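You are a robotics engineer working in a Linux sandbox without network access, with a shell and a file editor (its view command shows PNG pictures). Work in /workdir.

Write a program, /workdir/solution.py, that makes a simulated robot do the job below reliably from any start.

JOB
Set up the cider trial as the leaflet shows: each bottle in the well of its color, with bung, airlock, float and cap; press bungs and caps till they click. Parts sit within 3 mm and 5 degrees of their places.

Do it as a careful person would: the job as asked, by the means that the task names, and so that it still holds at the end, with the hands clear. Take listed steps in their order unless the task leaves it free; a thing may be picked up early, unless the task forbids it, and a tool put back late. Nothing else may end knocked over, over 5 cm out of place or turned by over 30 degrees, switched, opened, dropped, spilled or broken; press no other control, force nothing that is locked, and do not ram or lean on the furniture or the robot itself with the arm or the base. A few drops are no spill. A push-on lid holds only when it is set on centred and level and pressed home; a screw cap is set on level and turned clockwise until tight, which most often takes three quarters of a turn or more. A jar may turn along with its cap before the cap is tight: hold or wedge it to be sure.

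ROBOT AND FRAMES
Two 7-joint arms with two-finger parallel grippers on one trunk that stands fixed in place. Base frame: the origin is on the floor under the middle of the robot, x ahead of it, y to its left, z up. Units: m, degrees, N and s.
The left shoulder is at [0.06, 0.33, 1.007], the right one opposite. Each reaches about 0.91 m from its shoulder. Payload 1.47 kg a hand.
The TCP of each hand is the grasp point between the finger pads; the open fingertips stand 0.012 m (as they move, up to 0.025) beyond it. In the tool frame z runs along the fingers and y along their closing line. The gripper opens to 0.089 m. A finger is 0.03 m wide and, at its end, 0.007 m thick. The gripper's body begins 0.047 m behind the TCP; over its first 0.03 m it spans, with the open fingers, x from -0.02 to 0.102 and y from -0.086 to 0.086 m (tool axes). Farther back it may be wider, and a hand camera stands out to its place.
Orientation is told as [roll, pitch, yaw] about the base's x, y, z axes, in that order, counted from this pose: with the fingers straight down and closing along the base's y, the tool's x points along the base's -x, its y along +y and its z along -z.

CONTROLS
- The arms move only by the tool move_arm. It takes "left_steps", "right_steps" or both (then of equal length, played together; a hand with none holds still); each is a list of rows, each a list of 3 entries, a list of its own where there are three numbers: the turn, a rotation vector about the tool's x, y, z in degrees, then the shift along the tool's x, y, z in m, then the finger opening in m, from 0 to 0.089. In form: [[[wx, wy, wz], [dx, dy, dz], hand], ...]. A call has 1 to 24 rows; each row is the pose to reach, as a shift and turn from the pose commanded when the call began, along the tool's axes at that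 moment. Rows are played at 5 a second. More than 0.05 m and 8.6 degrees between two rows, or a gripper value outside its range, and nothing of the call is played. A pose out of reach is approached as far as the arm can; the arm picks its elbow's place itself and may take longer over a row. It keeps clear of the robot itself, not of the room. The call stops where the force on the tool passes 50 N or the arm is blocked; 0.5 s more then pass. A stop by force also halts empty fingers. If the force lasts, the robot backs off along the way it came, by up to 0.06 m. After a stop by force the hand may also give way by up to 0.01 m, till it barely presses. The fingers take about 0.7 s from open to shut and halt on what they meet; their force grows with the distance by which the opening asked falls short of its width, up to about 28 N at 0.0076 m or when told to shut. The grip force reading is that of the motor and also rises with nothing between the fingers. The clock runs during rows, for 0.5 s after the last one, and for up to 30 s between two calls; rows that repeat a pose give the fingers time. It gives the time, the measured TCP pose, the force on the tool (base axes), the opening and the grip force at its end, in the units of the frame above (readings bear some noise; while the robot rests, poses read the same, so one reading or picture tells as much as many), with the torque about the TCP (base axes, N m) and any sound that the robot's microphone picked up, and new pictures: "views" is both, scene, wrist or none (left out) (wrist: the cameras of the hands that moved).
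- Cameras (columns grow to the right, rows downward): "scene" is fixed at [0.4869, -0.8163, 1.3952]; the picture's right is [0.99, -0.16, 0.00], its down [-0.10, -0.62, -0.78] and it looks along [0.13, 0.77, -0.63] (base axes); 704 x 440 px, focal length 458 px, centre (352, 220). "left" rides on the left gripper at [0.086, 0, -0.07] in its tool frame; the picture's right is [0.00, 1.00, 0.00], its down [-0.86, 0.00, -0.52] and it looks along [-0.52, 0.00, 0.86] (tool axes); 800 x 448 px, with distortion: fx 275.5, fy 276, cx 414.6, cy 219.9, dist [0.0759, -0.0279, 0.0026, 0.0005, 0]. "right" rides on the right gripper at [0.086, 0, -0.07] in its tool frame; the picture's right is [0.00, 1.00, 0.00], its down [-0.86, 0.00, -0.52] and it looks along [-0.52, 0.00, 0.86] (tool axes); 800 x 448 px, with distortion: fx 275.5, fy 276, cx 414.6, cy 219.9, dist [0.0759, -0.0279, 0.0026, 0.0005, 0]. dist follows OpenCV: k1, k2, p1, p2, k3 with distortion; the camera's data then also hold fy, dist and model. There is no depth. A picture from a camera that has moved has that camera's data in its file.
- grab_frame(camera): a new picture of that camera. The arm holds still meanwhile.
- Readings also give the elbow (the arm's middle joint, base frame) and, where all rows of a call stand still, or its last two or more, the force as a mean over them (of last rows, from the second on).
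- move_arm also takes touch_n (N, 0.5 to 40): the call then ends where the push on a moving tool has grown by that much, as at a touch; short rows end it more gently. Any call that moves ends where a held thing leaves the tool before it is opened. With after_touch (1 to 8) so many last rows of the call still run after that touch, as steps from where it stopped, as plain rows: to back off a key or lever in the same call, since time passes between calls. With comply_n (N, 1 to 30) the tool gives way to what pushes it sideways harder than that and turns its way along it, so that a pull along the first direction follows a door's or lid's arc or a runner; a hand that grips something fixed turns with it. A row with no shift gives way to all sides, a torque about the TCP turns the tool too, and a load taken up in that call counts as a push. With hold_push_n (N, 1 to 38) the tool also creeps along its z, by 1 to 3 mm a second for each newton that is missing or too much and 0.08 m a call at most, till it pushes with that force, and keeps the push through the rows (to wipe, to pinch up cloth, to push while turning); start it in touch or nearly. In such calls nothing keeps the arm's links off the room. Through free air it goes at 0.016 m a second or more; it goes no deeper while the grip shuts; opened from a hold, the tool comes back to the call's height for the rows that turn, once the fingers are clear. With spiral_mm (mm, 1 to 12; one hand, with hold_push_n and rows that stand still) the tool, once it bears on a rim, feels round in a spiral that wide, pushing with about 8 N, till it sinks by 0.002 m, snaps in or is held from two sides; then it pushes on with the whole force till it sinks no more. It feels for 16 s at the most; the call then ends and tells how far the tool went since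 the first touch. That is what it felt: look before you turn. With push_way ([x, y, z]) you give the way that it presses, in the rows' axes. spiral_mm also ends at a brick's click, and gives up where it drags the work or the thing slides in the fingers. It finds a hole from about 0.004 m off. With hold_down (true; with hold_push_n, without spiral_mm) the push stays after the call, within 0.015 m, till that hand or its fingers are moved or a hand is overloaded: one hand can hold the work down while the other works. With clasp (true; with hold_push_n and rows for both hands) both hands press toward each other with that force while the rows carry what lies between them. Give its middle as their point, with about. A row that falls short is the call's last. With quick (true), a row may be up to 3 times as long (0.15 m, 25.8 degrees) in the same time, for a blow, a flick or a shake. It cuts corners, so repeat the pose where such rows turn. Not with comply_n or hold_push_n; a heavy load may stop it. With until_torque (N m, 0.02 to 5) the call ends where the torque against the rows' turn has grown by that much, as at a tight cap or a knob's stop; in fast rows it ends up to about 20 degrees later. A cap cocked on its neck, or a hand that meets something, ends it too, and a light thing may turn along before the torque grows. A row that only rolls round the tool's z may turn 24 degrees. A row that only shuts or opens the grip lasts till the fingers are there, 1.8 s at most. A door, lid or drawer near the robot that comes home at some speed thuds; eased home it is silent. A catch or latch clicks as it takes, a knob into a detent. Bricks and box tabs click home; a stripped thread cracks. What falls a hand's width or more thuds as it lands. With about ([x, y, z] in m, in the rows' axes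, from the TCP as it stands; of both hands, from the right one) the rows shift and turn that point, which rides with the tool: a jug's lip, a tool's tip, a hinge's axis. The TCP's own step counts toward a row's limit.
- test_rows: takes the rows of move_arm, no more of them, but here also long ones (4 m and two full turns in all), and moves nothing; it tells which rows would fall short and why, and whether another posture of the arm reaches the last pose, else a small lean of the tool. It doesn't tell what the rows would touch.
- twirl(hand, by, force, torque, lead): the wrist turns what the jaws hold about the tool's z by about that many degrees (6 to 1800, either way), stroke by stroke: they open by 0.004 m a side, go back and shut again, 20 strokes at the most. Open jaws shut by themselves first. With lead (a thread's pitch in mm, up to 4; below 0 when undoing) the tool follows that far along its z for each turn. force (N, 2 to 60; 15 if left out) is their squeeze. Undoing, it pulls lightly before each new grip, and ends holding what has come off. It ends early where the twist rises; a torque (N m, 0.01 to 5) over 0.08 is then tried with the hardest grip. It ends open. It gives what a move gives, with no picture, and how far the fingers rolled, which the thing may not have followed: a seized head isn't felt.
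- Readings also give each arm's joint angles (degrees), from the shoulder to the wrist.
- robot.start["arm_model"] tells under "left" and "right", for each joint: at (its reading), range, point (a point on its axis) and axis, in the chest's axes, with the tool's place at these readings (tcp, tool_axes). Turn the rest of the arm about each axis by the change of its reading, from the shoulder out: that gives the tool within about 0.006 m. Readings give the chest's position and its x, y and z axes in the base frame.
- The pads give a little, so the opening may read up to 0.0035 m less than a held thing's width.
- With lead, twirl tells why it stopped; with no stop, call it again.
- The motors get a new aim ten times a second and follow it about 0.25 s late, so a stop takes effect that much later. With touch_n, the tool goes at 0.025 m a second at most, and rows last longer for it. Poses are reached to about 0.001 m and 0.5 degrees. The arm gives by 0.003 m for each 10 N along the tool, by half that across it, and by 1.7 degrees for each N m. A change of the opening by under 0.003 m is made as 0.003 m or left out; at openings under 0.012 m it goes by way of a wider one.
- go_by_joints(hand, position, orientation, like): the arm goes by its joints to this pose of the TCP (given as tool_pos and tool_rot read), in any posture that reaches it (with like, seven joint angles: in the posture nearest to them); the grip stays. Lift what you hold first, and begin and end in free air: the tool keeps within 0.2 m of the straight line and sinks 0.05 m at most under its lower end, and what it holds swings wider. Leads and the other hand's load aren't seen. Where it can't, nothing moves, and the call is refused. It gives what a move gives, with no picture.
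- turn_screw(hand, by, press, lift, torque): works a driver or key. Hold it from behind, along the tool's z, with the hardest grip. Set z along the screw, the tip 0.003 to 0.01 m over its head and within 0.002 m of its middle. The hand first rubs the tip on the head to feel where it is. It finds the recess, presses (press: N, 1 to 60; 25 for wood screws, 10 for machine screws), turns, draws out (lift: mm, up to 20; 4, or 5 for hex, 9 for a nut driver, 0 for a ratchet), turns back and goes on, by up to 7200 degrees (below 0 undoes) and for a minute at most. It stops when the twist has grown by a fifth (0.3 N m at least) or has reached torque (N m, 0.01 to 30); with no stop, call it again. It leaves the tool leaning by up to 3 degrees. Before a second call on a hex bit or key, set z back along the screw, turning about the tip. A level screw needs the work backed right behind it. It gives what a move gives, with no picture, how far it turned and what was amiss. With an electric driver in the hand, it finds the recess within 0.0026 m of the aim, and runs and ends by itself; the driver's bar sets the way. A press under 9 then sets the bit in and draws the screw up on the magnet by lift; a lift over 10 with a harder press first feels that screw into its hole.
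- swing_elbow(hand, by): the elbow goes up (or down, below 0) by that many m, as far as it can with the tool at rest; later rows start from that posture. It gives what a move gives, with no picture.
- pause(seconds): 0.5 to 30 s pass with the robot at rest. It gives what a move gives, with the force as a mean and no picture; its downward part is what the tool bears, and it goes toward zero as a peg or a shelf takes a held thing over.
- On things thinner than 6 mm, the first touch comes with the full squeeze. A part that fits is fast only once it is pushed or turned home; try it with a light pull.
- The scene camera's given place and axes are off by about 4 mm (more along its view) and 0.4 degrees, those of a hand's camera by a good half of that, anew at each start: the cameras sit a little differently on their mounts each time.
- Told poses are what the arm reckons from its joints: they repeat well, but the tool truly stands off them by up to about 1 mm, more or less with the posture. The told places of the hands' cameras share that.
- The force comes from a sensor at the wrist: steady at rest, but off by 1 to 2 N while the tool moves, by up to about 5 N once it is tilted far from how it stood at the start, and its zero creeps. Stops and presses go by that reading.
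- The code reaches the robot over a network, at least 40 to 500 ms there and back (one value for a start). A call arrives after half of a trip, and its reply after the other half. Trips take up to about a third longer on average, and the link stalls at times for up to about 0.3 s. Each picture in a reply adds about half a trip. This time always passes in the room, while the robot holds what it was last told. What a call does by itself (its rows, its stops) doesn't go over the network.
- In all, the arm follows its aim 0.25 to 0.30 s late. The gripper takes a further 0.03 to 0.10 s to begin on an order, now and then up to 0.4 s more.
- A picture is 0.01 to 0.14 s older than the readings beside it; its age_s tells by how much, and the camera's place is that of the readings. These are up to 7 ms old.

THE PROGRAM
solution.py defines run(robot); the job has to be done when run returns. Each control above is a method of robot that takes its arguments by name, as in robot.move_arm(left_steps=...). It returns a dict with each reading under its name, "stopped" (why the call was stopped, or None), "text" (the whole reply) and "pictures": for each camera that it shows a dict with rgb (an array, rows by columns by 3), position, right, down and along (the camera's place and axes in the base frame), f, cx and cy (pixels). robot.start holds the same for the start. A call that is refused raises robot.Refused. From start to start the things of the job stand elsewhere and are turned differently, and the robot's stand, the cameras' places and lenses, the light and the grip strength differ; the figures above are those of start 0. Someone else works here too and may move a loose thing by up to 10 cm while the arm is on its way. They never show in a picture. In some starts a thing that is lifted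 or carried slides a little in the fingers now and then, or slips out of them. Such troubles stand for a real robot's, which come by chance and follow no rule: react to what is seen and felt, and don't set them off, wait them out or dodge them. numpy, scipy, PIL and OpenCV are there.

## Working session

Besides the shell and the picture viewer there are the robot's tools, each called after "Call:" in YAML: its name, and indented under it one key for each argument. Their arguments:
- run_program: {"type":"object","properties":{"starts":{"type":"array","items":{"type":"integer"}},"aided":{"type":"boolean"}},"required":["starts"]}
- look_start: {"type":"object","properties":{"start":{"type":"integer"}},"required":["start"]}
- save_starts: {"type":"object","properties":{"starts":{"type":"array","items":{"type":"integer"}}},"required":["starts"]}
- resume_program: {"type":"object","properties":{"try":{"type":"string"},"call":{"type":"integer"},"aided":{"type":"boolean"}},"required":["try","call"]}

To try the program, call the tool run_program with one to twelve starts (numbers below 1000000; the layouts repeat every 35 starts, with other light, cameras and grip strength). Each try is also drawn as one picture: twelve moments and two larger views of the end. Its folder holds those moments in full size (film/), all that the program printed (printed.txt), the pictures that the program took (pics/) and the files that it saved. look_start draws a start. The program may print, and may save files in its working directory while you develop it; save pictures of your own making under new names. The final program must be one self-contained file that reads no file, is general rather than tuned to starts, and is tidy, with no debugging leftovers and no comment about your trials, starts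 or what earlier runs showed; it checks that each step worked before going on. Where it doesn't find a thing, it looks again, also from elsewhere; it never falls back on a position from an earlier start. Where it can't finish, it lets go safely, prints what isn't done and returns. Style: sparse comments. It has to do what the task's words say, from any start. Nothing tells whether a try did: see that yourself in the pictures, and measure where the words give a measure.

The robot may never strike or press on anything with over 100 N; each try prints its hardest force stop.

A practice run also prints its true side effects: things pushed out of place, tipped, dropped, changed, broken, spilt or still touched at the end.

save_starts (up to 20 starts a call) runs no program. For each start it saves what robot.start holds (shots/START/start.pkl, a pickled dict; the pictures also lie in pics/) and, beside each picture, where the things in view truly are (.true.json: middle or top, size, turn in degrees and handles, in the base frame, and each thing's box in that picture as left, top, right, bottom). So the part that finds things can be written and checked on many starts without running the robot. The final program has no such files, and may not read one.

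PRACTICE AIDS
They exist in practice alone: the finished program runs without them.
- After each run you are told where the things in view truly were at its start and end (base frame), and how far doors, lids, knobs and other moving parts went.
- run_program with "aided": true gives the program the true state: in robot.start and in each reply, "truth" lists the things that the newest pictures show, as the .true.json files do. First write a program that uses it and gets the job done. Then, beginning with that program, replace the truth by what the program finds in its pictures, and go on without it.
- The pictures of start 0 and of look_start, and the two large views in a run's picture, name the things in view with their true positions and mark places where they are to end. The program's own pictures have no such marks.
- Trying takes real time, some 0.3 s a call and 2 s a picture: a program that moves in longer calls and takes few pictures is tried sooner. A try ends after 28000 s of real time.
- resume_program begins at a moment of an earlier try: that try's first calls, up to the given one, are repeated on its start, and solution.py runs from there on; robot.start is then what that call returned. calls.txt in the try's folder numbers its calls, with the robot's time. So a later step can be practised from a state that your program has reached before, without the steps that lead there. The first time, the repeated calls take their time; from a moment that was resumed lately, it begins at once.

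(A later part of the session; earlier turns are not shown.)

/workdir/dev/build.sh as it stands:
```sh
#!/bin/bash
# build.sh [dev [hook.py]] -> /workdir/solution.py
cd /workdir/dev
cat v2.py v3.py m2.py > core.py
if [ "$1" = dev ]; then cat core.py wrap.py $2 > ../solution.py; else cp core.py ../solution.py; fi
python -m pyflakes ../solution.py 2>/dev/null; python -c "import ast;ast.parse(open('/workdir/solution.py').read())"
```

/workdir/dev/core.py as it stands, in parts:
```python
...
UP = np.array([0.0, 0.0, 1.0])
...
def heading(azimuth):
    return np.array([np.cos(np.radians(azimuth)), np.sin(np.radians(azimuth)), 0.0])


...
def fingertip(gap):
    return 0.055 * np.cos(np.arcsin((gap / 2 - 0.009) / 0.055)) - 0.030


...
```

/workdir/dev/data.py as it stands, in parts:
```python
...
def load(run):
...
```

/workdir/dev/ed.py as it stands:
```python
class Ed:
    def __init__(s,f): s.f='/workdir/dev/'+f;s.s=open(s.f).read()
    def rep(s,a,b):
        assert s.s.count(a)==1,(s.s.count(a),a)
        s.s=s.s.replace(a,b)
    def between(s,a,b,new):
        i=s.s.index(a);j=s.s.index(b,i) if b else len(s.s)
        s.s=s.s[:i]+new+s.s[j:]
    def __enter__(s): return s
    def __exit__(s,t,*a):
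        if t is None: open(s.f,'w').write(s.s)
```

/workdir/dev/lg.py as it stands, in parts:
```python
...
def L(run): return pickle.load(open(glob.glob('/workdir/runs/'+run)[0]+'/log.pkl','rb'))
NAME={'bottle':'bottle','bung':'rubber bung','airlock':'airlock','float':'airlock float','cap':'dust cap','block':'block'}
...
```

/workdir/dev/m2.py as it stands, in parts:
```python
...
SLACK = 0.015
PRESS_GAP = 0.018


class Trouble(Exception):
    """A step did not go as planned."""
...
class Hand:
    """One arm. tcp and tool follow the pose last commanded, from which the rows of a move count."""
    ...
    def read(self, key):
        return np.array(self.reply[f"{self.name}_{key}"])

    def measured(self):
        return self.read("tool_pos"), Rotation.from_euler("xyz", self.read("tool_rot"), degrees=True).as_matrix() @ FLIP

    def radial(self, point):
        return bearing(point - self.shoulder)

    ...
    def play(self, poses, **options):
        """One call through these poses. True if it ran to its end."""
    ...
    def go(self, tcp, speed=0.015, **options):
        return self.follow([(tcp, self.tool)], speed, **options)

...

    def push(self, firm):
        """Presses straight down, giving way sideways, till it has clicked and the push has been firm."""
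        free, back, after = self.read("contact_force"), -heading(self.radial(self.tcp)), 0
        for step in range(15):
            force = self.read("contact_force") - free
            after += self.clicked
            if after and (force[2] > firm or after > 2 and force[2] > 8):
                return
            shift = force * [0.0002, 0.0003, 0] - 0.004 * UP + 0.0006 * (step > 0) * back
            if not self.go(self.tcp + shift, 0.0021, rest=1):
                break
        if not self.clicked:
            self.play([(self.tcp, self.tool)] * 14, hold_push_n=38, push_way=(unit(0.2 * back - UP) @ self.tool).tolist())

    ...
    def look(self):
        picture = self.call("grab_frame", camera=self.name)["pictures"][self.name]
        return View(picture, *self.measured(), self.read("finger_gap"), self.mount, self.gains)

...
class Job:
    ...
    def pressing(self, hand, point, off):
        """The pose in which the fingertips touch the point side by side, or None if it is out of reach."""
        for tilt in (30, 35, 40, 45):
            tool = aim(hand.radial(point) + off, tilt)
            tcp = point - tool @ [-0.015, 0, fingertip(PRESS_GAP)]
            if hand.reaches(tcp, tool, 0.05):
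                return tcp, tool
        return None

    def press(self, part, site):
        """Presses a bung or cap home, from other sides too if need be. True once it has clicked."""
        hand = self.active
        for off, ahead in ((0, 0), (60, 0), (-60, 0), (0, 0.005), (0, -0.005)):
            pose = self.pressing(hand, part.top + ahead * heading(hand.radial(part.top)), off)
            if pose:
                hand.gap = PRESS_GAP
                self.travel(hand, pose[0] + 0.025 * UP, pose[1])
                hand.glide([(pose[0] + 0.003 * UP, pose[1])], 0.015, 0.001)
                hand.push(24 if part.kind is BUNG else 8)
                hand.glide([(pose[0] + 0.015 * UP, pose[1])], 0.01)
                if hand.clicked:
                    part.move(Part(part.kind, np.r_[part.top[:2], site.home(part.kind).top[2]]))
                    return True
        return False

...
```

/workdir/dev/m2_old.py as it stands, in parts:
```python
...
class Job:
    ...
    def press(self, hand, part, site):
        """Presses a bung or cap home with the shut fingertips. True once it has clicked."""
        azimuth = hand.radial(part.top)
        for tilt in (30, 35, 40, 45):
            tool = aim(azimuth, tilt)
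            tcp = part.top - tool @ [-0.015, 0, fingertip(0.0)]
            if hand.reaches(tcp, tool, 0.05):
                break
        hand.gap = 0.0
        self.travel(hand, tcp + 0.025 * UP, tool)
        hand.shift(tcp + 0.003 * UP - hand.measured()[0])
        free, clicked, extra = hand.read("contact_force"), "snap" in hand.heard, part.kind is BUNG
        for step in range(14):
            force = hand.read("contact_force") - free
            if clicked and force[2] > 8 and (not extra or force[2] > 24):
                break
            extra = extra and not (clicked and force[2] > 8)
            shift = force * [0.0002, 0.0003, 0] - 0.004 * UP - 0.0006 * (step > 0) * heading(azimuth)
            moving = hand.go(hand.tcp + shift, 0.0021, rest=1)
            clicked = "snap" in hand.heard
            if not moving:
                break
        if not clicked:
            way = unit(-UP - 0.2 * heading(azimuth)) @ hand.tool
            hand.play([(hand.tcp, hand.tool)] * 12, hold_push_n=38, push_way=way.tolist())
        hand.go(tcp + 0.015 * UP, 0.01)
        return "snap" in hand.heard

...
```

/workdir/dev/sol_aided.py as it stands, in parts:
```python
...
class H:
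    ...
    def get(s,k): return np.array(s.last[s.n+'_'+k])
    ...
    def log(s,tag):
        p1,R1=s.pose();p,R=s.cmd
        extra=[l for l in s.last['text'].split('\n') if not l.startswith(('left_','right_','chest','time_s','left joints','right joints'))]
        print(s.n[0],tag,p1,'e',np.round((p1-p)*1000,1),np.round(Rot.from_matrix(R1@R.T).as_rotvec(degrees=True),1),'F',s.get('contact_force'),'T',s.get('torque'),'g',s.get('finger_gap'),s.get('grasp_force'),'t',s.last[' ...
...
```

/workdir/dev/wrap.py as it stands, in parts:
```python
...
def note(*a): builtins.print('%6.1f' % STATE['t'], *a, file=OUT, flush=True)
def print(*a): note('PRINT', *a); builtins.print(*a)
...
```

View /workdir/pics/a.png

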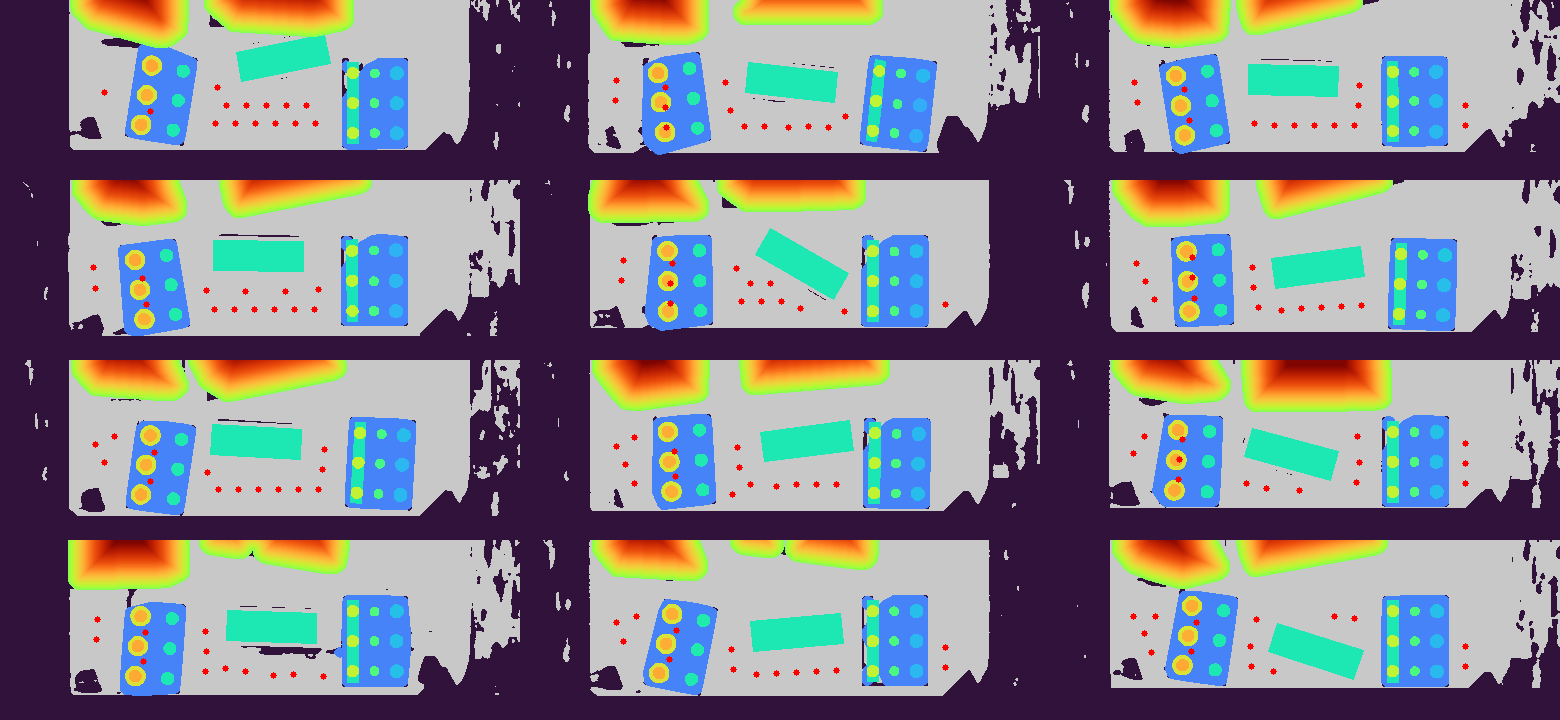

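Call:
run_program:
  starts: [3,22,1,5]
  aided: true

```text
start 3: the program ran to its end; ended at 760 s after 411 calls; force stops 0; side effects: none; picture: runs/022_start3/film.png
truly, at the start (base frame, m): soapstone block middle [0.742, -0.037, 0.757], turned -95.0 degrees; red label bottle middle [0.681, 0.352, 0.815], turned -83.0 degrees; airlock middle [0.596, -0.28, 0.789], turned -96.0 degrees; airlock float middle [0.589, -0.345, 0.769], turned -96.0 degrees; yellow label bottle middle [0.77, 0.364, 0.815], turned -83.0 degrees; airlock middle [0.686, -0.29, 0.789], turned -96.0 degrees; airlock float middle [0.678, -0.355, 0.769], turned -96.0 degrees; green label bottle middle [0.592, 0.34, 0.815], turned -83.0 degrees; airlock middle [0.775, -0.3, 0.789], turned -96.0 degrees; airlock float middle [0.768, -0.365, 0.769], turned -96.0 degrees; rubber bung middle [0.604, 0.246, 0.762], turned -83.0 degrees; dust cap middle [0.582, -0.41, 0.754], turned -96.0 degrees; rubber bung middle [0.694, 0.258, 0.762], turned -83.0 degrees; dust cap middle [0.671, -0.42, 0.754], turned -96.0 degrees; rubber bung middle [0.783, 0.27, 0.762], turned -83.0 degrees; dust cap middle [0.76, -0.43, 0.754], turned -96.0 degrees
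truly, at the end (base frame, m): soapstone block middle [0.742, -0.037, 0.757], turned -95.0 degrees; red label bottle middle [0.749, 0.048, 0.816], turned -107.0 degrees; airlock middle [0.749, 0.048, 0.911], turned -69.0 degrees; airlock float middle [0.749, 0.049, 0.92], turned -70.0 degrees; yellow label bottle middle [0.742, -0.037, 0.816], turned -113.0 degrees; airlock middle [0.742, -0.037, 0.911], turned -78.0 degrees; airlock float middle [0.741, -0.035, 0.92], turned -75.0 degrees; green label bottle middle [0.733, -0.122, 0.816], turned -118.0 degrees; airlock middle [0.733, -0.121, 0.911], turned -82.0 degrees; airlock float middle [0.733, -0.121, 0.92], turned -84.0 degrees; rubber bung middle [0.733, -0.122, 0.882], turned -112.0 degrees; dust cap middle [0.749, 0.048, 0.949], turned -58.0 degrees; rubber bung middle [0.742, -0.037, 0.882], turned -104.0 degrees; dust cap middle [0.742, -0.037, 0.949], turned -65.0 degrees; rubber bung middle [0.749, 0.048, 0.882], turned -99.0 degrees; dust cap middle [0.733, -0.121, 0.949], turned -71.0 degrees
The bung: it is not where it was.

start 22: the program ran to its end; ended at 856 s after 408 calls; force stops 0; side effects: none; picture: runs/022_start22/film.png
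truly, at the start (base frame, m): soapstone block middle [0.815, -0.072, 0.757], turned -79.0 degrees; red label bottle middle [0.705, 0.337, 0.815], turned -100.0 degrees; airlock middle [0.589, -0.281, 0.789], turned -90.0 degrees; airlock float middle [0.589, -0.346, 0.769], turned -90.0 degrees; yellow label bottle middle [0.793, 0.322, 0.815], turned -100.0 degrees; airlock middle [0.679, -0.281, 0.789], turned -90.0 degrees; airlock float middle [0.679, -0.346, 0.769], turned -90.0 degrees; green label bottle middle [0.616, 0.352, 0.815], turned -100.0 degrees; airlock middle [0.769, -0.282, 0.789], turned -90.0 degrees; airlock float middle [0.769, -0.347, 0.769], turned -90.0 degrees; rubber bung middle [0.6, 0.259, 0.762], turned -100.0 degrees; dust cap middle [0.589, -0.412, 0.754], turned -90.0 degrees; rubber bung middle [0.689, 0.244, 0.762], turned -100.0 degrees; dust cap middle [0.679, -0.412, 0.754], turned -90.0 degrees; rubber bung middle [0.777, 0.229, 0.762], turned -100.0 degrees; dust cap middle [0.769, -0.413, 0.754], turned -90.0 degrees
truly, at the end (base frame, m): soapstone block middle [0.815, -0.072, 0.757], turned -79.0 degrees; red label bottle middle [0.798, 0.012, 0.816], turned -124.0 degrees; airlock middle [0.799, 0.012, 0.911], turned -65.0 degrees; airlock float middle [0.798, 0.012, 0.92], turned -62.0 degrees; yellow label bottle middle [0.815, -0.072, 0.816], turned -127.0 degrees; airlock middle [0.815, -0.071, 0.912], turned -77.0 degrees; airlock float middle [0.815, -0.07, 0.92], turned -66.0 degrees; green label bottle middle [0.831, -0.155, 0.816], turned -148.0 degrees; airlock middle [0.831, -0.155, 0.911], turned -81.0 degrees; airlock float middle [0.831, -0.156, 0.92], turned -77.0 degrees; rubber bung middle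 [0.831, -0.155, 0.882], turned -130.0 degrees; dust cap middle [0.799, 0.012, 0.949], turned -51.0 degrees; rubber bung middle [0.815, -0.072, 0.882], turned -121.0 degrees; dust cap middle [0.815, -0.071, 0.949], turned -64.0 degrees; rubber bung middle [0.798, 0.012, 0.882], turned -115.0 degrees; dust cap middle [0.831, -0.155, 0.949], turned -70.0 degrees

start 1: the program ran to its end; ended at 711 s after 403 calls; force stops 1, the hardest at 50 N; side effects: none; picture: runs/022_start1/film.png
truly, at the start (base frame, m): soapstone block middle [0.721, -0.085, 0.757], turned -91.0 degrees; red label bottle middle [0.688, 0.352, 0.815], turned -78.0 degrees; airlock middle [0.593, -0.296, 0.789], turned -89.0 degrees; airlock float middle [0.594, -0.361, 0.769], turned -89.0 degrees; yellow label bottle middle [0.776, 0.371, 0.815], turned -78.0 degrees; airlock middle [0.683, -0.294, 0.789], turned -89.0 degrees; airlock float middle [0.684, -0.359, 0.769], turned -89.0 degrees; green label bottle middle [0.6, 0.333, 0.815], turned -78.0 degrees; airlock middle [0.773, -0.292, 0.789], turned -89.0 degrees; airlock float middle [0.774, -0.357, 0.769], turned -89.0 degrees; rubber bung middle [0.62, 0.24, 0.762], turned -78.0 degrees; dust cap middle [0.596, -0.427, 0.754], turned -89.0 degrees; rubber bung middle [0.708, 0.259, 0.762], turned -78.0 degrees; dust cap middle [0.686, -0.425, 0.754], turned -89.0 degrees; rubber bung middle [0.796, 0.278, 0.762], turned -78.0 degrees; dust cap middle [0.776, -0.423, 0.754], turned -89.0 degrees
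truly, at the end (base frame, m): soapstone block middle [0.721, -0.085, 0.757], turned -91.0 degrees; red label bottle middle [0.722, 0.0, 0.816], turned -106.0 degrees; airlock middle [0.722, 0.0, 0.911], turned -66.0 degrees; airlock float middle [0.721, 0.001, 0.92], turned -60.0 degrees; yellow label bottle middle [0.72, -0.084, 0.816], turned -115.0 degrees; airlock middle [0.72, -0.083, 0.912], turned -73.0 degrees; airlock float middle [0.719, -0.082, 0.92], turned -68.0 degrees; green label bottle middle [0.719, -0.169, 0.816], turned -115.0 degrees; airlock middle [0.72, -0.169, 0.911], turned -78.0 degrees; airlock float middle [0.719, -0.169, 0.92], turned -72.0 degrees; rubber bung middle [0.719, -0.169, 0.882], turned -110.0 degrees; dust cap middle [0.722, 0.0, 0.949], turned -50.0 degrees; rubber bung middle [0.72, -0.084, 0.882], turned -106.0 degrees; dust cap middle [0.72, -0.083, 0.949], turned -54.0 degrees; rubber bung middle [0.722, 0.0, 0.882], turned -101.0 degrees; dust cap middle [0.72, -0.169, 0.949], turned -65.0 degrees
The bung: the arm did not get through.

start 5: the program ran to its end; ended at 733 s after 390 calls; force stops 1, the hardest at 50 N; side effects: none; picture: runs/022_start5/film.png
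truly, at the start (base frame, m): soapstone block middle [0.739, -0.08, 0.757], turned -101.0 degrees; red label bottle middle [0.674, 0.356, 0.815], turned -100.0 degrees; airlock middle [0.595, -0.28, 0.789], turned -90.0 degrees; airlock float middle [0.595, -0.345, 0.769], turned -90.0 degrees; yellow label bottle middle [0.763, 0.34, 0.815], turned -100.0 degrees; airlock middle [0.685, -0.28, 0.789], turned -90.0 degrees; airlock float middle [0.685, -0.345, 0.769], turned -90.0 degrees; green label bottle middle [0.586, 0.371, 0.815], turned -100.0 degrees; airlock middle [0.775, -0.28, 0.789], turned -90.0 degrees; airlock float middle [0.775, -0.345, 0.769], turned -90.0 degrees; rubber bung middle [0.569, 0.278, 0.762], turned -100.0 degrees; dust cap middle [0.595, -0.411, 0.754], turned -90.0 degrees; rubber bung middle [0.658, 0.262, 0.762], turned -100.0 degrees; dust cap middle [0.685, -0.411, 0.754], turned -90.0 degrees; rubber bung middle [0.746, 0.247, 0.762], turned -100.0 degrees; dust cap middle [0.775, -0.411, 0.754], turned -90.0 degrees
truly, at the end (base frame, m): soapstone block middle [0.739, -0.08, 0.757], turned -101.0 degrees; red label bottle middle [0.756, 0.004, 0.816], turned -128.0 degrees; airlock middle [0.756, 0.004, 0.911], turned -67.0 degrees; airlock float middle [0.757, 0.002, 0.92], turned -48.0 degrees; yellow label bottle middle [0.739, -0.081, 0.816], turned -131.0 degrees; airlock middle [0.739, -0.081, 0.912], turned -74.0 degrees; airlock float middle [0.739, -0.082, 0.92], turned -68.0 degrees; green label bottle middle [0.724, -0.165, 0.816], turned -144.0 degrees; airlock middle [0.724, -0.165, 0.911], turned -80.0 degrees; airlock float middle [0.724, -0.164, 0.92], turned -75.0 degrees; rubber bung middle [0.724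, -0.165, 0.882], turned -136.0 degrees; dust cap middle [0.756, 0.004, 0.949], turned -52.0 degrees; rubber bung middle [0.739, -0.081, 0.882], turned -126.0 degrees; dust cap middle [0.739, -0.081, 0.949], turned -61.0 degrees; rubber bung middle [0.756, 0.004, 0.882], turned -119.0 degrees; dust cap middle [0.724, -0.165, 0.949], turned -70.0 degrees
```

```bash
cd /workdir/dev
for r in ../runs/022_*; do echo $r; grep -n "stopped\|PRINT" $r/out.txt | grep -v "changed by" | cut -c1-150; done
```

```text
../runs/022_start1
95: 284.1    stopped stopped in row 5 (left hand): the force on the tool passed its limit at 50 N (the readings
96: 284.1 PRINT The bung: the arm did not get through.
../runs/022_start22
107: 368.3    stopped stopped in row 3 (right hand): the arm was blocked (hand on something outside); the comman
109: 372.4    stopped stopped in row 14 (right hand): the arm was blocked (hand on something outside); the comma
../runs/022_start3
58: 180.1 PRINT The bung: it is not where it was.
../runs/022_start5
74: 241.3    stopped stopped in row 3 (right hand): the force on the tool passed its limit at 50 N (the reading
```

```bash
cd /workdir/dev && sed -n 86,106p ../runs/022_start1/out.txt | cut -c1-230; sed -n 66,78p ../runs/022_start5/out.txt | cut -c1-230;  sed -n 100,112p ../runs/022_start22/out.txt | cut -c1-230
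```

```text
 242.3  >insert #121  left bung[0.7087 0.2589 0.7766] site[ 0.72  -0.085]
 251.7    =measure_held (bung[ 0.6729 -0.0529  0.9311] 0.970)
 251.7    =measure (bottle[ 0.7207 -0.0839  0.8843] 1.000)
 260.7     release at [ 0.7192 -0.0835  0.9207] F [-1.4  1.3  6.1] part z 0.9004
 264.1  >seated #130  bung[ 0.7207 -0.0839  0.8963] site[ 0.72  -0.085]
 267.4    =measure (bung[ 0.7198 -0.084   0.9023] 0.966)
 267.4   =seated True
 267.4  >press #134  bung[ 0.7198 -0.084   0.9023] site[ 0.72  -0.085]
 280.2    heard snap
 284.1    stopped stopped in row 5 (left hand): the force on the tool passed its limit at 50 N (the readings
 284.1 PRINT The bung: the arm did not get through.
 284.1  >recover #147  bung[ 0.7198 -0.084   0.9023]
 285.7  >seated #148  bung[ 0.7198 -0.084   0.9023] site[ 0.72  -0.085]
 289.1    =measure (bung[ 0.72   -0.0842  0.8966] 0.965)
 289.1   =seated True
 289.1  >press #152  bung[ 0.72   -0.0842  0.8966] site[ 0.72  -0.085]
 297.5   =press True
 297.5 >mount #158  bung[0.7956 0.2773 0.7786] site[0.721 0.   ]
 297.5  >plan #158  bung[0.7956 0.2773 0.7786] site[0.721 0.   ]
 297.5   =plan (left G(-4,30,w36) None)
 297.5  >pick #158  left bung[0.7956 0.2773 0.7786] G(-4,30,w36)
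 207.3    =measure (bottle[ 0.7234 -0.1647  0.8843] 1.000)
 215.5    stopped stopped in row 14 (right hand): the force on the tool changed by as much as was asked; the
 215.5     release at [ 0.7209 -0.1652  0.9213] F [ 0.3  0.8 -4.7] part z 0.9007
 220.9  >seated #99  bung[ 0.7234 -0.1647  0.8963] site[ 0.724 -0.165]
 224.5    =measure (bung[ 0.7234 -0.1649  0.9029] 0.976)
 224.5   =seated True
 224.5  >press #103  bung[ 0.7234 -0.1649  0.9029] site[ 0.724 -0.165]
 241.3    heard snap
 241.3    stopped stopped in row 3 (right hand): the force on the tool passed its limit at 50 N (the reading
 243.0   =press True
 243.0 >mount #116  bung[0.6589 0.2614 0.7764] site[ 0.74  -0.081]
 243.0  >plan #116  bung[0.6589 0.2614 0.7764] site[ 0.74  -0.081]
 243.0   =plan (left G(-7,30,w36) None)
 329.0    =measure (bottle[ 0.8146 -0.0706  0.8836] 1.000)
 339.0    stopped stopped in row 13 (right hand): the force on the tool changed by as much as was asked; the
 339.0     release at [ 0.8082 -0.0729  0.9202] F [-0.1  0.2 -4.5] part z 0.9016
 344.8  >seated #150  bung[ 0.8146 -0.0706  0.8956] site[ 0.816 -0.071]
 349.2    =measure (bung[ 0.8138 -0.0708  0.9014] 0.955)
 349.2   =seated True
 349.2  >press #154  bung[ 0.8138 -0.0708  0.9014] site[ 0.816 -0.071]
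 368.3    stopped stopped in row 3 (right hand): the arm was blocked (hand on something outside); the comman
 372.4    heard snap
 372.4    stopped stopped in row 14 (right hand): the arm was blocked (hand on something outside); the comma
 374.3   =press True
 374.3 >mount #168  bung[0.7755 0.2294 0.7762] site[0.799 0.012]
 374.3  >plan #168  bung[0.7755 0.2294 0.7762] site[0.799 0.012]
```

```bash
cd /workdir/dev && python lg.py 022_start1 136 148 left bung | cut -c1-150; echo; python lg.py 022_start5 104 116 right bung | cut -c1-150;echo; python lg.py 022_start22 156 168 right bung | cut -c1-150; python - <<'E'
from lg import *
print(L('022_start1')[146]['stopped']);print(L('022_start5')[114]['stopped'])
for r,i in(('022_start5',95),('022_start5',96),('022_start5',97)): e=L(r)[i];print(e['right_contact_force'],e['right_tool_pos'],e['right_finger_gap'],(e['stopped'] or '')[:400])
E
```

```text
136 271.8 [ 0.7213 -0.0841  0.9317] az-32 t30 sl49 F [-0.4  0.2  0.4] g 0.0184 [29 45  4 68 -4 36  2] [0.72, -0.084, 0.888] 1  
137 273.0 [ 0.7211 -0.084   0.9316] az-32 t30 sl51 F [-0.3  0.1  4.3] g 0.0184 [29 45  4 68 -4 35  2] [0.72, -0.084, 0.888] 1  
138 274.2 [ 0.7212 -0.0841  0.9314] az-32 t31 sl51 F [-0.6  0.6  6.6] g 0.0184 [29 45  4 68 -4 35  2] [0.72, -0.084, 0.888] 1  
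139 275.4 [ 0.7212 -0.0841  0.9308] az-32 t31 sl53 F [0.2 0.1 9.7] g 0.0184 [29 45  4 69 -4 34  2] [0.72, -0.084, 0.887] 0  
140 276.6 [ 0.7209 -0.0841  0.93  ] az-32 t31 sl54 F [ 0.5 -0.4 12.3] g 0.0184 [29 45  4 69 -4 33  2] [0.72, -0.084, 0.887] 0  
141 277.8 [ 0.7216 -0.0846  0.9294] az-32 t31 sl54 F [ 0.  -0.4 15.1] g 0.0184 [29 45  4 70 -4 33  2] [0.72, -0.084, 0.886] 2  
142 279.0 [ 0.722  -0.0846  0.9287] az-32 t32 sl55 F [ 0.4 -0.2 16.9] g 0.0184 [29 45  4 70 -4 32  2] [0.72, -0.084, 0.886] 2  
143 280.2 [ 0.7208 -0.0842  0.9251] az-32 t32 sl57 F [-1.3  0.9 19. ] g 0.0184 [29 45  4 71 -4 32  2] [0.72, -0.084, 0.882] 0  
144 281.4 [ 0.7206 -0.0842  0.9251] az-32 t32 sl58 F [-0.7  0.9 22.1] g 0.0184 [29 45  4 71 -4 31  2] [0.72, -0.084, 0.882] 0  
145 282.5 [ 0.7206 -0.0842  0.925 ] az-32 t32 sl59 F [-1.6  1.5 24.7] g 0.0184 [29 44  4 71 -4 31  2] [0.72, -0.084, 0.882] 0  
146 284.1 [ 0.7184 -0.0829  0.9255] az-32 t30 sl53 F [ 0.   0.1 -0.4] g 0.0184 [29 45  4 69 -4 35  2] [0.72, -0.084, 0.882] 0  row 5 (left hand): the 
147 285.7 [ 0.7183 -0.083   0.9657] az-32 t30 sl45 F [-0.3  0.2 -1.2] g 0.0184 [29 43  4 66 -4 40  2] [0.72, -0.084, 0.882] 0  

104 228.3 [ 0.7241 -0.1645  0.9356] az14 t30 sl143 F [ 0.1  0.4 -0.3] g 0.0177 [ -6  27  22 100 -19  25  12] [0.724, -0.165, 0.888] 2  
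105 229.7 [ 0.7243 -0.1651  0.9313] az14 t30 sl144 F [-0.1  0.5 -0.2] g 0.0177 [ -5  27  22 100 -20  25  13] [0.724, -0.165, 0.888] 2  
106 231.0 [ 0.7242 -0.1651  0.9312] az14 t30 sl145 F [1.2 0.6 4.1] g 0.0177 [ -5  27  21 100 -20  24  13] [0.724, -0.165, 0.888] 2  
107 232.3 [ 0.7243 -0.1651  0.9311] az14 t31 sl146 F [-0.5  0.   8.5] g 0.0177 [ -5  27  21 100 -20  24  13] [0.724, -0.165, 0.888] 2  
108 233.6 [ 0.7244 -0.165   0.9309] az14 t31 sl146 F [-0.2 -0.5 10.8] g 0.0177 [ -5  27  21 101 -20  23  13] [0.724, -0.165, 0.888] 1  
109 234.9 [ 0.7251 -0.1647  0.9303] az14 t31 sl147 F [ 0.3 -0.3 14.7] g 0.0177 [ -5  27  21 101 -20  22  13] [0.724, -0.165, 0.887] 0  
110 236.2 [ 0.7255 -0.1646  0.9298] az14 t32 sl148 F [ 0.6  0.4 18.3] g 0.0177 [ -5  27  21 101 -20  22  13] [0.724, -0.165, 0.887] 2  
111 237.5 [ 0.726  -0.1642  0.929 ] az14 t32 sl149 F [ 1.3  0.2 20.9] g 0.0177 [ -4  27  20 101 -21  21  14] [0.725, -0.165, 0.886] 3  
112 238.8 [ 0.7262 -0.1641  0.9286] az14 t32 sl150 F [ 1.4  0.2 24.7] g 0.0177 [ -4  27  20 101 -21  21  15] [0.725, -0.165, 0.886] 5  
113 240.1 [ 0.7265 -0.1641  0.9284] az14 t32 sl150 F [-0.7 -0.4 28.3] g 0.0181 [ -4  27  20 101 -21  21  15] [0.725, -0.164, 0.886] 5  
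114 241.3 [ 0.7251 -0.1642  0.9253] az14 t32 sl152 F [-0.9 -0.2  2.1] g 0.0177 [ -4  27  20 102 -21  20  15] [0.725, -0.164, 0.882] 0  row 3 (right ha
115 243.0 [ 0.7248 -0.1645  0.946 ] az14 t30 sl141 F [0.  0.5 0. ] g 0.0177 [ -5  26  21  99 -19  26  12] [0.724, -0.165, 0.882] 0  

156 354.7 [ 0.8141 -0.071   0.9298] az19 t30 sl33 F [-0.5  0.6 -0.1] g 0.0177 [  7  52  21  58 -23  41  10] [0.815, -0.072, 0.887] 2  
157 356.1 [ 0.8142 -0.0709  0.9298] az19 t30 sl33 F [-1.8  0.1  3.6] g 0.0177 [  7  52  21  59 -23  41  10] [0.815, -0.072, 0.887] 2  
158 357.6 [ 0.814  -0.0711  0.9298] az19 t30 sl35 F [-1.7  0.4  6.5] g 0.0177 [  7  52  21  59 -23  40  11] [0.815, -0.072, 0.887] 2  
159 359.0 [ 0.8136 -0.0712  0.9297] az19 t31 sl37 F [-0.1  0.8  9.6] g 0.0177 [  6  51  21  60 -23  39  11] [0.815, -0.072, 0.887] 2  
160 360.5 [ 0.8136 -0.0712  0.9297] az19 t31 sl37 F [-1.8  0.3 12.7] g 0.0177 [  6  51  21  61 -23  39  11] [0.815, -0.072, 0.887] 2  
161 361.9 [ 0.8132 -0.0713  0.9295] az19 t31 sl38 F [-2.2  0.  15.7] g 0.0177 [  6  51  20  61 -23  38  11] [0.815, -0.072, 0.887] 3  
162 363.4 [ 0.8123 -0.0714  0.9287] az19 t32 sl40 F [-3.2  0.1 19.3] g 0.0177 [  6  51  20  62 -23  38  11] [0.814, -0.072, 0.886] 5  
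163 364.8 [ 0.8118 -0.0714  0.9284] az19 t32 sl42 F [-2.6  0.  21.8] g 0.0177 [  6  50  20  63 -23  37  12] [0.814, -0.072, 0.886] 5  
164 366.3 [ 0.8116 -0.0716  0.928 ] az19 t32 sl43 F [-2.8 -0.1 25.3] g 0.0177 [  6  50  20  63 -24  36  12] [0.814, -0.072, 0.886] 5  
165 368.3 [ 0.8121 -0.0718  0.9281] az19 t33 sl44 F [-1.6  0.9  1.1] g 0.0177 [  6  50  20  64 -23  35  12] [0.815, -0.072, 0.886] 5  row 3 (right han
166 372.4 [ 0.8117 -0.0716  0.9243] az19 t37 sl58 F [-1.2  0.9  1.7] g 0.0177 [  6  48  18  70 -25  27  14] [0.815, -0.072, 0.882] 0  row 14 (right ha
167 374.3 [ 0.8148 -0.071   0.9442] az19 t30 sl29 F [-0.4  0.4 -0.8] g 0.0177 [  7  52  20  57 -22  43   9] [0.815, -0.072, 0.882] 0  
stopped in row 5 (left hand): the force on the tool passed its limit at 50 N (the readings are from after the stop); the commanded pose is now the measured one
stopped in row 3 (right hand): the force on the tool passed its limit at 50 N (the readings are from after the stop); the commanded pose is now the measured one
[0.3, 0.8, -4.7] [0.7209, -0.1652, 0.9213] 0.0365 stopped in row 14 (right hand): the force on the tool changed by as much as was asked; the commanded pose now lies on the row's line, as far along as the tool got
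[0.2, 0.1, -0.2] [0.7219, -0.165, 0.9213] 0.0583 
[0.3, 0.3, -0.4] [0.7217, -0.1653, 0.9406] 0.0583 
```

```bash
cd /workdir/dev && cat > t17.py <<'E'
from lg import *
import sys
for r in sorted(sum((glob.glob('/workdir/runs/'+p) for p in sys.argv[1:]),[])):
    G=pickle.load(open(r+'/log.pkl','rb'));s=r[-11:];M=[e for e in G if 'time_s' in e]
    for i,e in enumerate(M):
        if 'passed its limit' in (e['stopped'] or ''): s+=' [50N %s]'%e['tag']
        if 'snap' in str(e.get('heard')):
            p=M[i-1];h=max(('left','right'),key=lambda h:p[h+'_contact_force'][2]);k='bung' if 'bung' in e['tag'] else 'cap'
            t=min([t for t in p['truth'] if t['name'].endswith(NAME[k])],key=lambda t:np.linalg.norm(np.array(t['centre'])-p[h+'_tool_pos'])) if p['truth'] else {'tilt':-1}
            s+=' %s%.0f/%d'%(k[0],p[h+'_contact_force'][2],t['tilt'])
    print(s)
E
python t17.py '01[678]*' '022*'; sed -n 200,213p sol_aided.py
```

```text
016_start22 b20/3 b26/2 b17/2 c16/0 c11/1
/017_start1
/017_start2 b20/4 b14/1 b24/1
/017_start4 b25/3 b20/2 b18/3 c26/0 c23/0 c17/0
/017_start5 b24/3 b19/2 b14/3 c16/1 c16/0 c16/0
/017_start6 b29/0 b25/1 b16/1 c15/1 c17/0 c18/1
/017_start7 b14/3 b20/1 b18/1 c18/0 c23/1 c14/1
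018_start10 b17/0 b22/1 b28/2 c22/0 c9/0 c9/0
018_start11 b21/2 b24/1 b20/0 c24/0 c22/0 c11/1
018_start12 b26/1 b18/1 b17/1 c17/0 c23/0 c17/0
018_start13 b20/1 b23/1 b15/1 c20/0 c13/1 c14/0
018_start14 b18/1 b24/2 b22/1 c23/1 c13/0 c21/0
018_start15 b12/4 b26/2 b27/5 c18/0 c24/2 c3/2
018_start16 b24/1 b15/1 b21/1 c24/0 c13/0 c15/0
018_start17 b18/2 b30/2 b25/4 c20/0 c24/0 c24/0
018_start18 b26/1 b21/1 b25/1 c19/0 c23/0 c18/2
018_start19 b26/1 b25/1 b20/3 c19/2 c0/0 c14/0
/018_start8 b23/1 b19/0 b14/1 c26/1 c20/0 c17/0
/018_start9 b23/1 b15/1 c12/0 c12/0
/022_start1 b27/5 b17/2 [50N press bung] b23/6 c23/0 c12/0 c20/0
022_start22 b18/1 b1/5 b16/2 c16/0 c10/1 c23/0
/022_start3 b22/2 b16/3 b25/3 c21/0 c22/1 c14/0
/022_start5 [50N press bung] b28/5 b18/2 b15/3 c15/0 c18/0 c16/0
    def press(kind,top,safe):
        h=max(hands,key=lambda h:margin(h,top,30));use(h);tilt=tilt_for(h,[top+[0,0,0.08]]);R=aim(h.az(top),tilt)
        tag(kind+' press');h.go([*h.cmd[0][:2],max(safe,h.cmd[0][2])])
        p=look_tcp(top,R,0.16);h.go([*p[:2],safe],R,gap=0.06,step=0.04);h.go(p);tag(kind+' presslook');h.snap();tag(kind+' press')
        top=topof(nearest(robot.truth,kind,top));p=tcp_for(top,R,0.0,0.0,0.0)
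        h.go(p+[0,0,0.02],gap=0.,hold=2);h.go(p+[0,0,0.003]);f0=h.get('contact_force');a=aim(h.az(top),0)[:,0];out=[];extra=0
        for i in range(14):
            F=h.get('contact_force')-f0
            h.by(np.array([F[0]*0.0002,F[1]*0.0003,-0.004])-(0.0006*a if i else 0),step=0.002)
            out.append('%.0f/%.1f/%.1f'%((h.get('contact_force')-f0)[2],(h.get('contact_force')-f0)@a,1000*(h.pose()[0][2]-p[2])))
            if h.last['stopped'] or (robot.heard and (kind=='cap' or (extra:=extra+1)>1)): break
        print('   PRESS',kind,h.n,'r %.2f'%np.hypot(p[0]-.06,p[1]-h.sy),' '.join(out),h.last['stopped'] or '')
        h.go(p+[0,0,0.01],step=0.01);h.go(look_tcp(top,R,0.16),gap=0.06,hold=3);tag(kind+' pressed');h.snap()
        t=nearest(robot.truth,kind,top);print('     at',t['centre'],t['tilt'],t['foot_top_z'])
```

```bash
cd /workdir/dev && python - <<'E'
from ed import Ed
with Ed('m2.py') as e:
    e.rep('PRESS_GAP = 0.018\n','PRESSING_EDGE = np.array([-0.015, 0, fingertip(0.0)])\n')
    e.rep('tcp = point - tool @ [-0.015, 0, fingertip(PRESS_GAP)]','tcp = point - tool @ PRESSING_EDGE')
    e.rep('hand.gap = PRESS_GAP','hand.gap = 0.0')
    e.rep('the fingertips touch the point side by side','the shut fingertips touch the point')
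    e.between('    def push(self','        if not self.clicked:','''    def push(self, firm):
        """Presses down with the fingertips' edge kept on one vertical, till it has clicked and the push is firm."""
        free, back, after = self.read("contact_force"), -heading(self.radial(self.tcp)), 0
        start = self.tcp + self.tool @ PRESSING_EDGE
        for step in range(15):
            force, (tcp, tool) = self.read("contact_force") - free, self.measured()
            after += self.clicked
            if after and (force[2] > firm or after > 2 and force[2] > 8):
                return
            sideways = force * [0.0002, 0.0003, 0] + (start - tcp - tool @ PRESSING_EDGE) * [1, 1, 0]
            if not self.go(self.tcp + sideways - 0.004 * UP + 0.0006 * (step > 0) * back, 0.0022, rest=1):
                break
''')
E
cat > hook_drop.py <<'E'
import random
P_DROP = {'bottle': 0.0, 'bung': .3, 'airlock': .35, 'float': .35, 'cap': .35}
DROP = {'rng': None, 'left': None}
_mount = Job.mount
def mount(s, part, site):
    if DROP['rng'] is None: DROP['rng'] = random.Random(int(s.robot.start['left_tool_pos'][0] * 1e4) + SEED)
    DROP['left'] = DROP['rng'].random() if DROP['rng'].random() < P_DROP[part.kind.name] else None
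    return _mount(s, part, site)
Job.mount = mount
_follow = Hand.follow
def follow(s, poses, speed, rest=2, **o):
    if s.load and DROP['left'] is not None and len(poses) > 8:
        k = 2 + int(min(DROP['left'] * 1.15, 1) * (len(poses) - 2)); DROP['left'] = None
        _follow(s, poses[:k], speed, 0)
        load, s.load = s.load, None; note('   DROP', load.kind.name, s.tcp.round(3))
        s.gap = s.width + .02; s.play([(s.tcp, s.tool)] * 3); s.gap = 0.; s.play([(s.tcp, s.tool)] * 3)
        raise Trouble('dropped')
    return _follow(s, poses, speed, rest, **o)
Hand.follow = follow
SEED = 0
print = lambda *a: note('PRINT', *a)
E
./build.sh dev hook_drop.py
```

```text
(no output)
```

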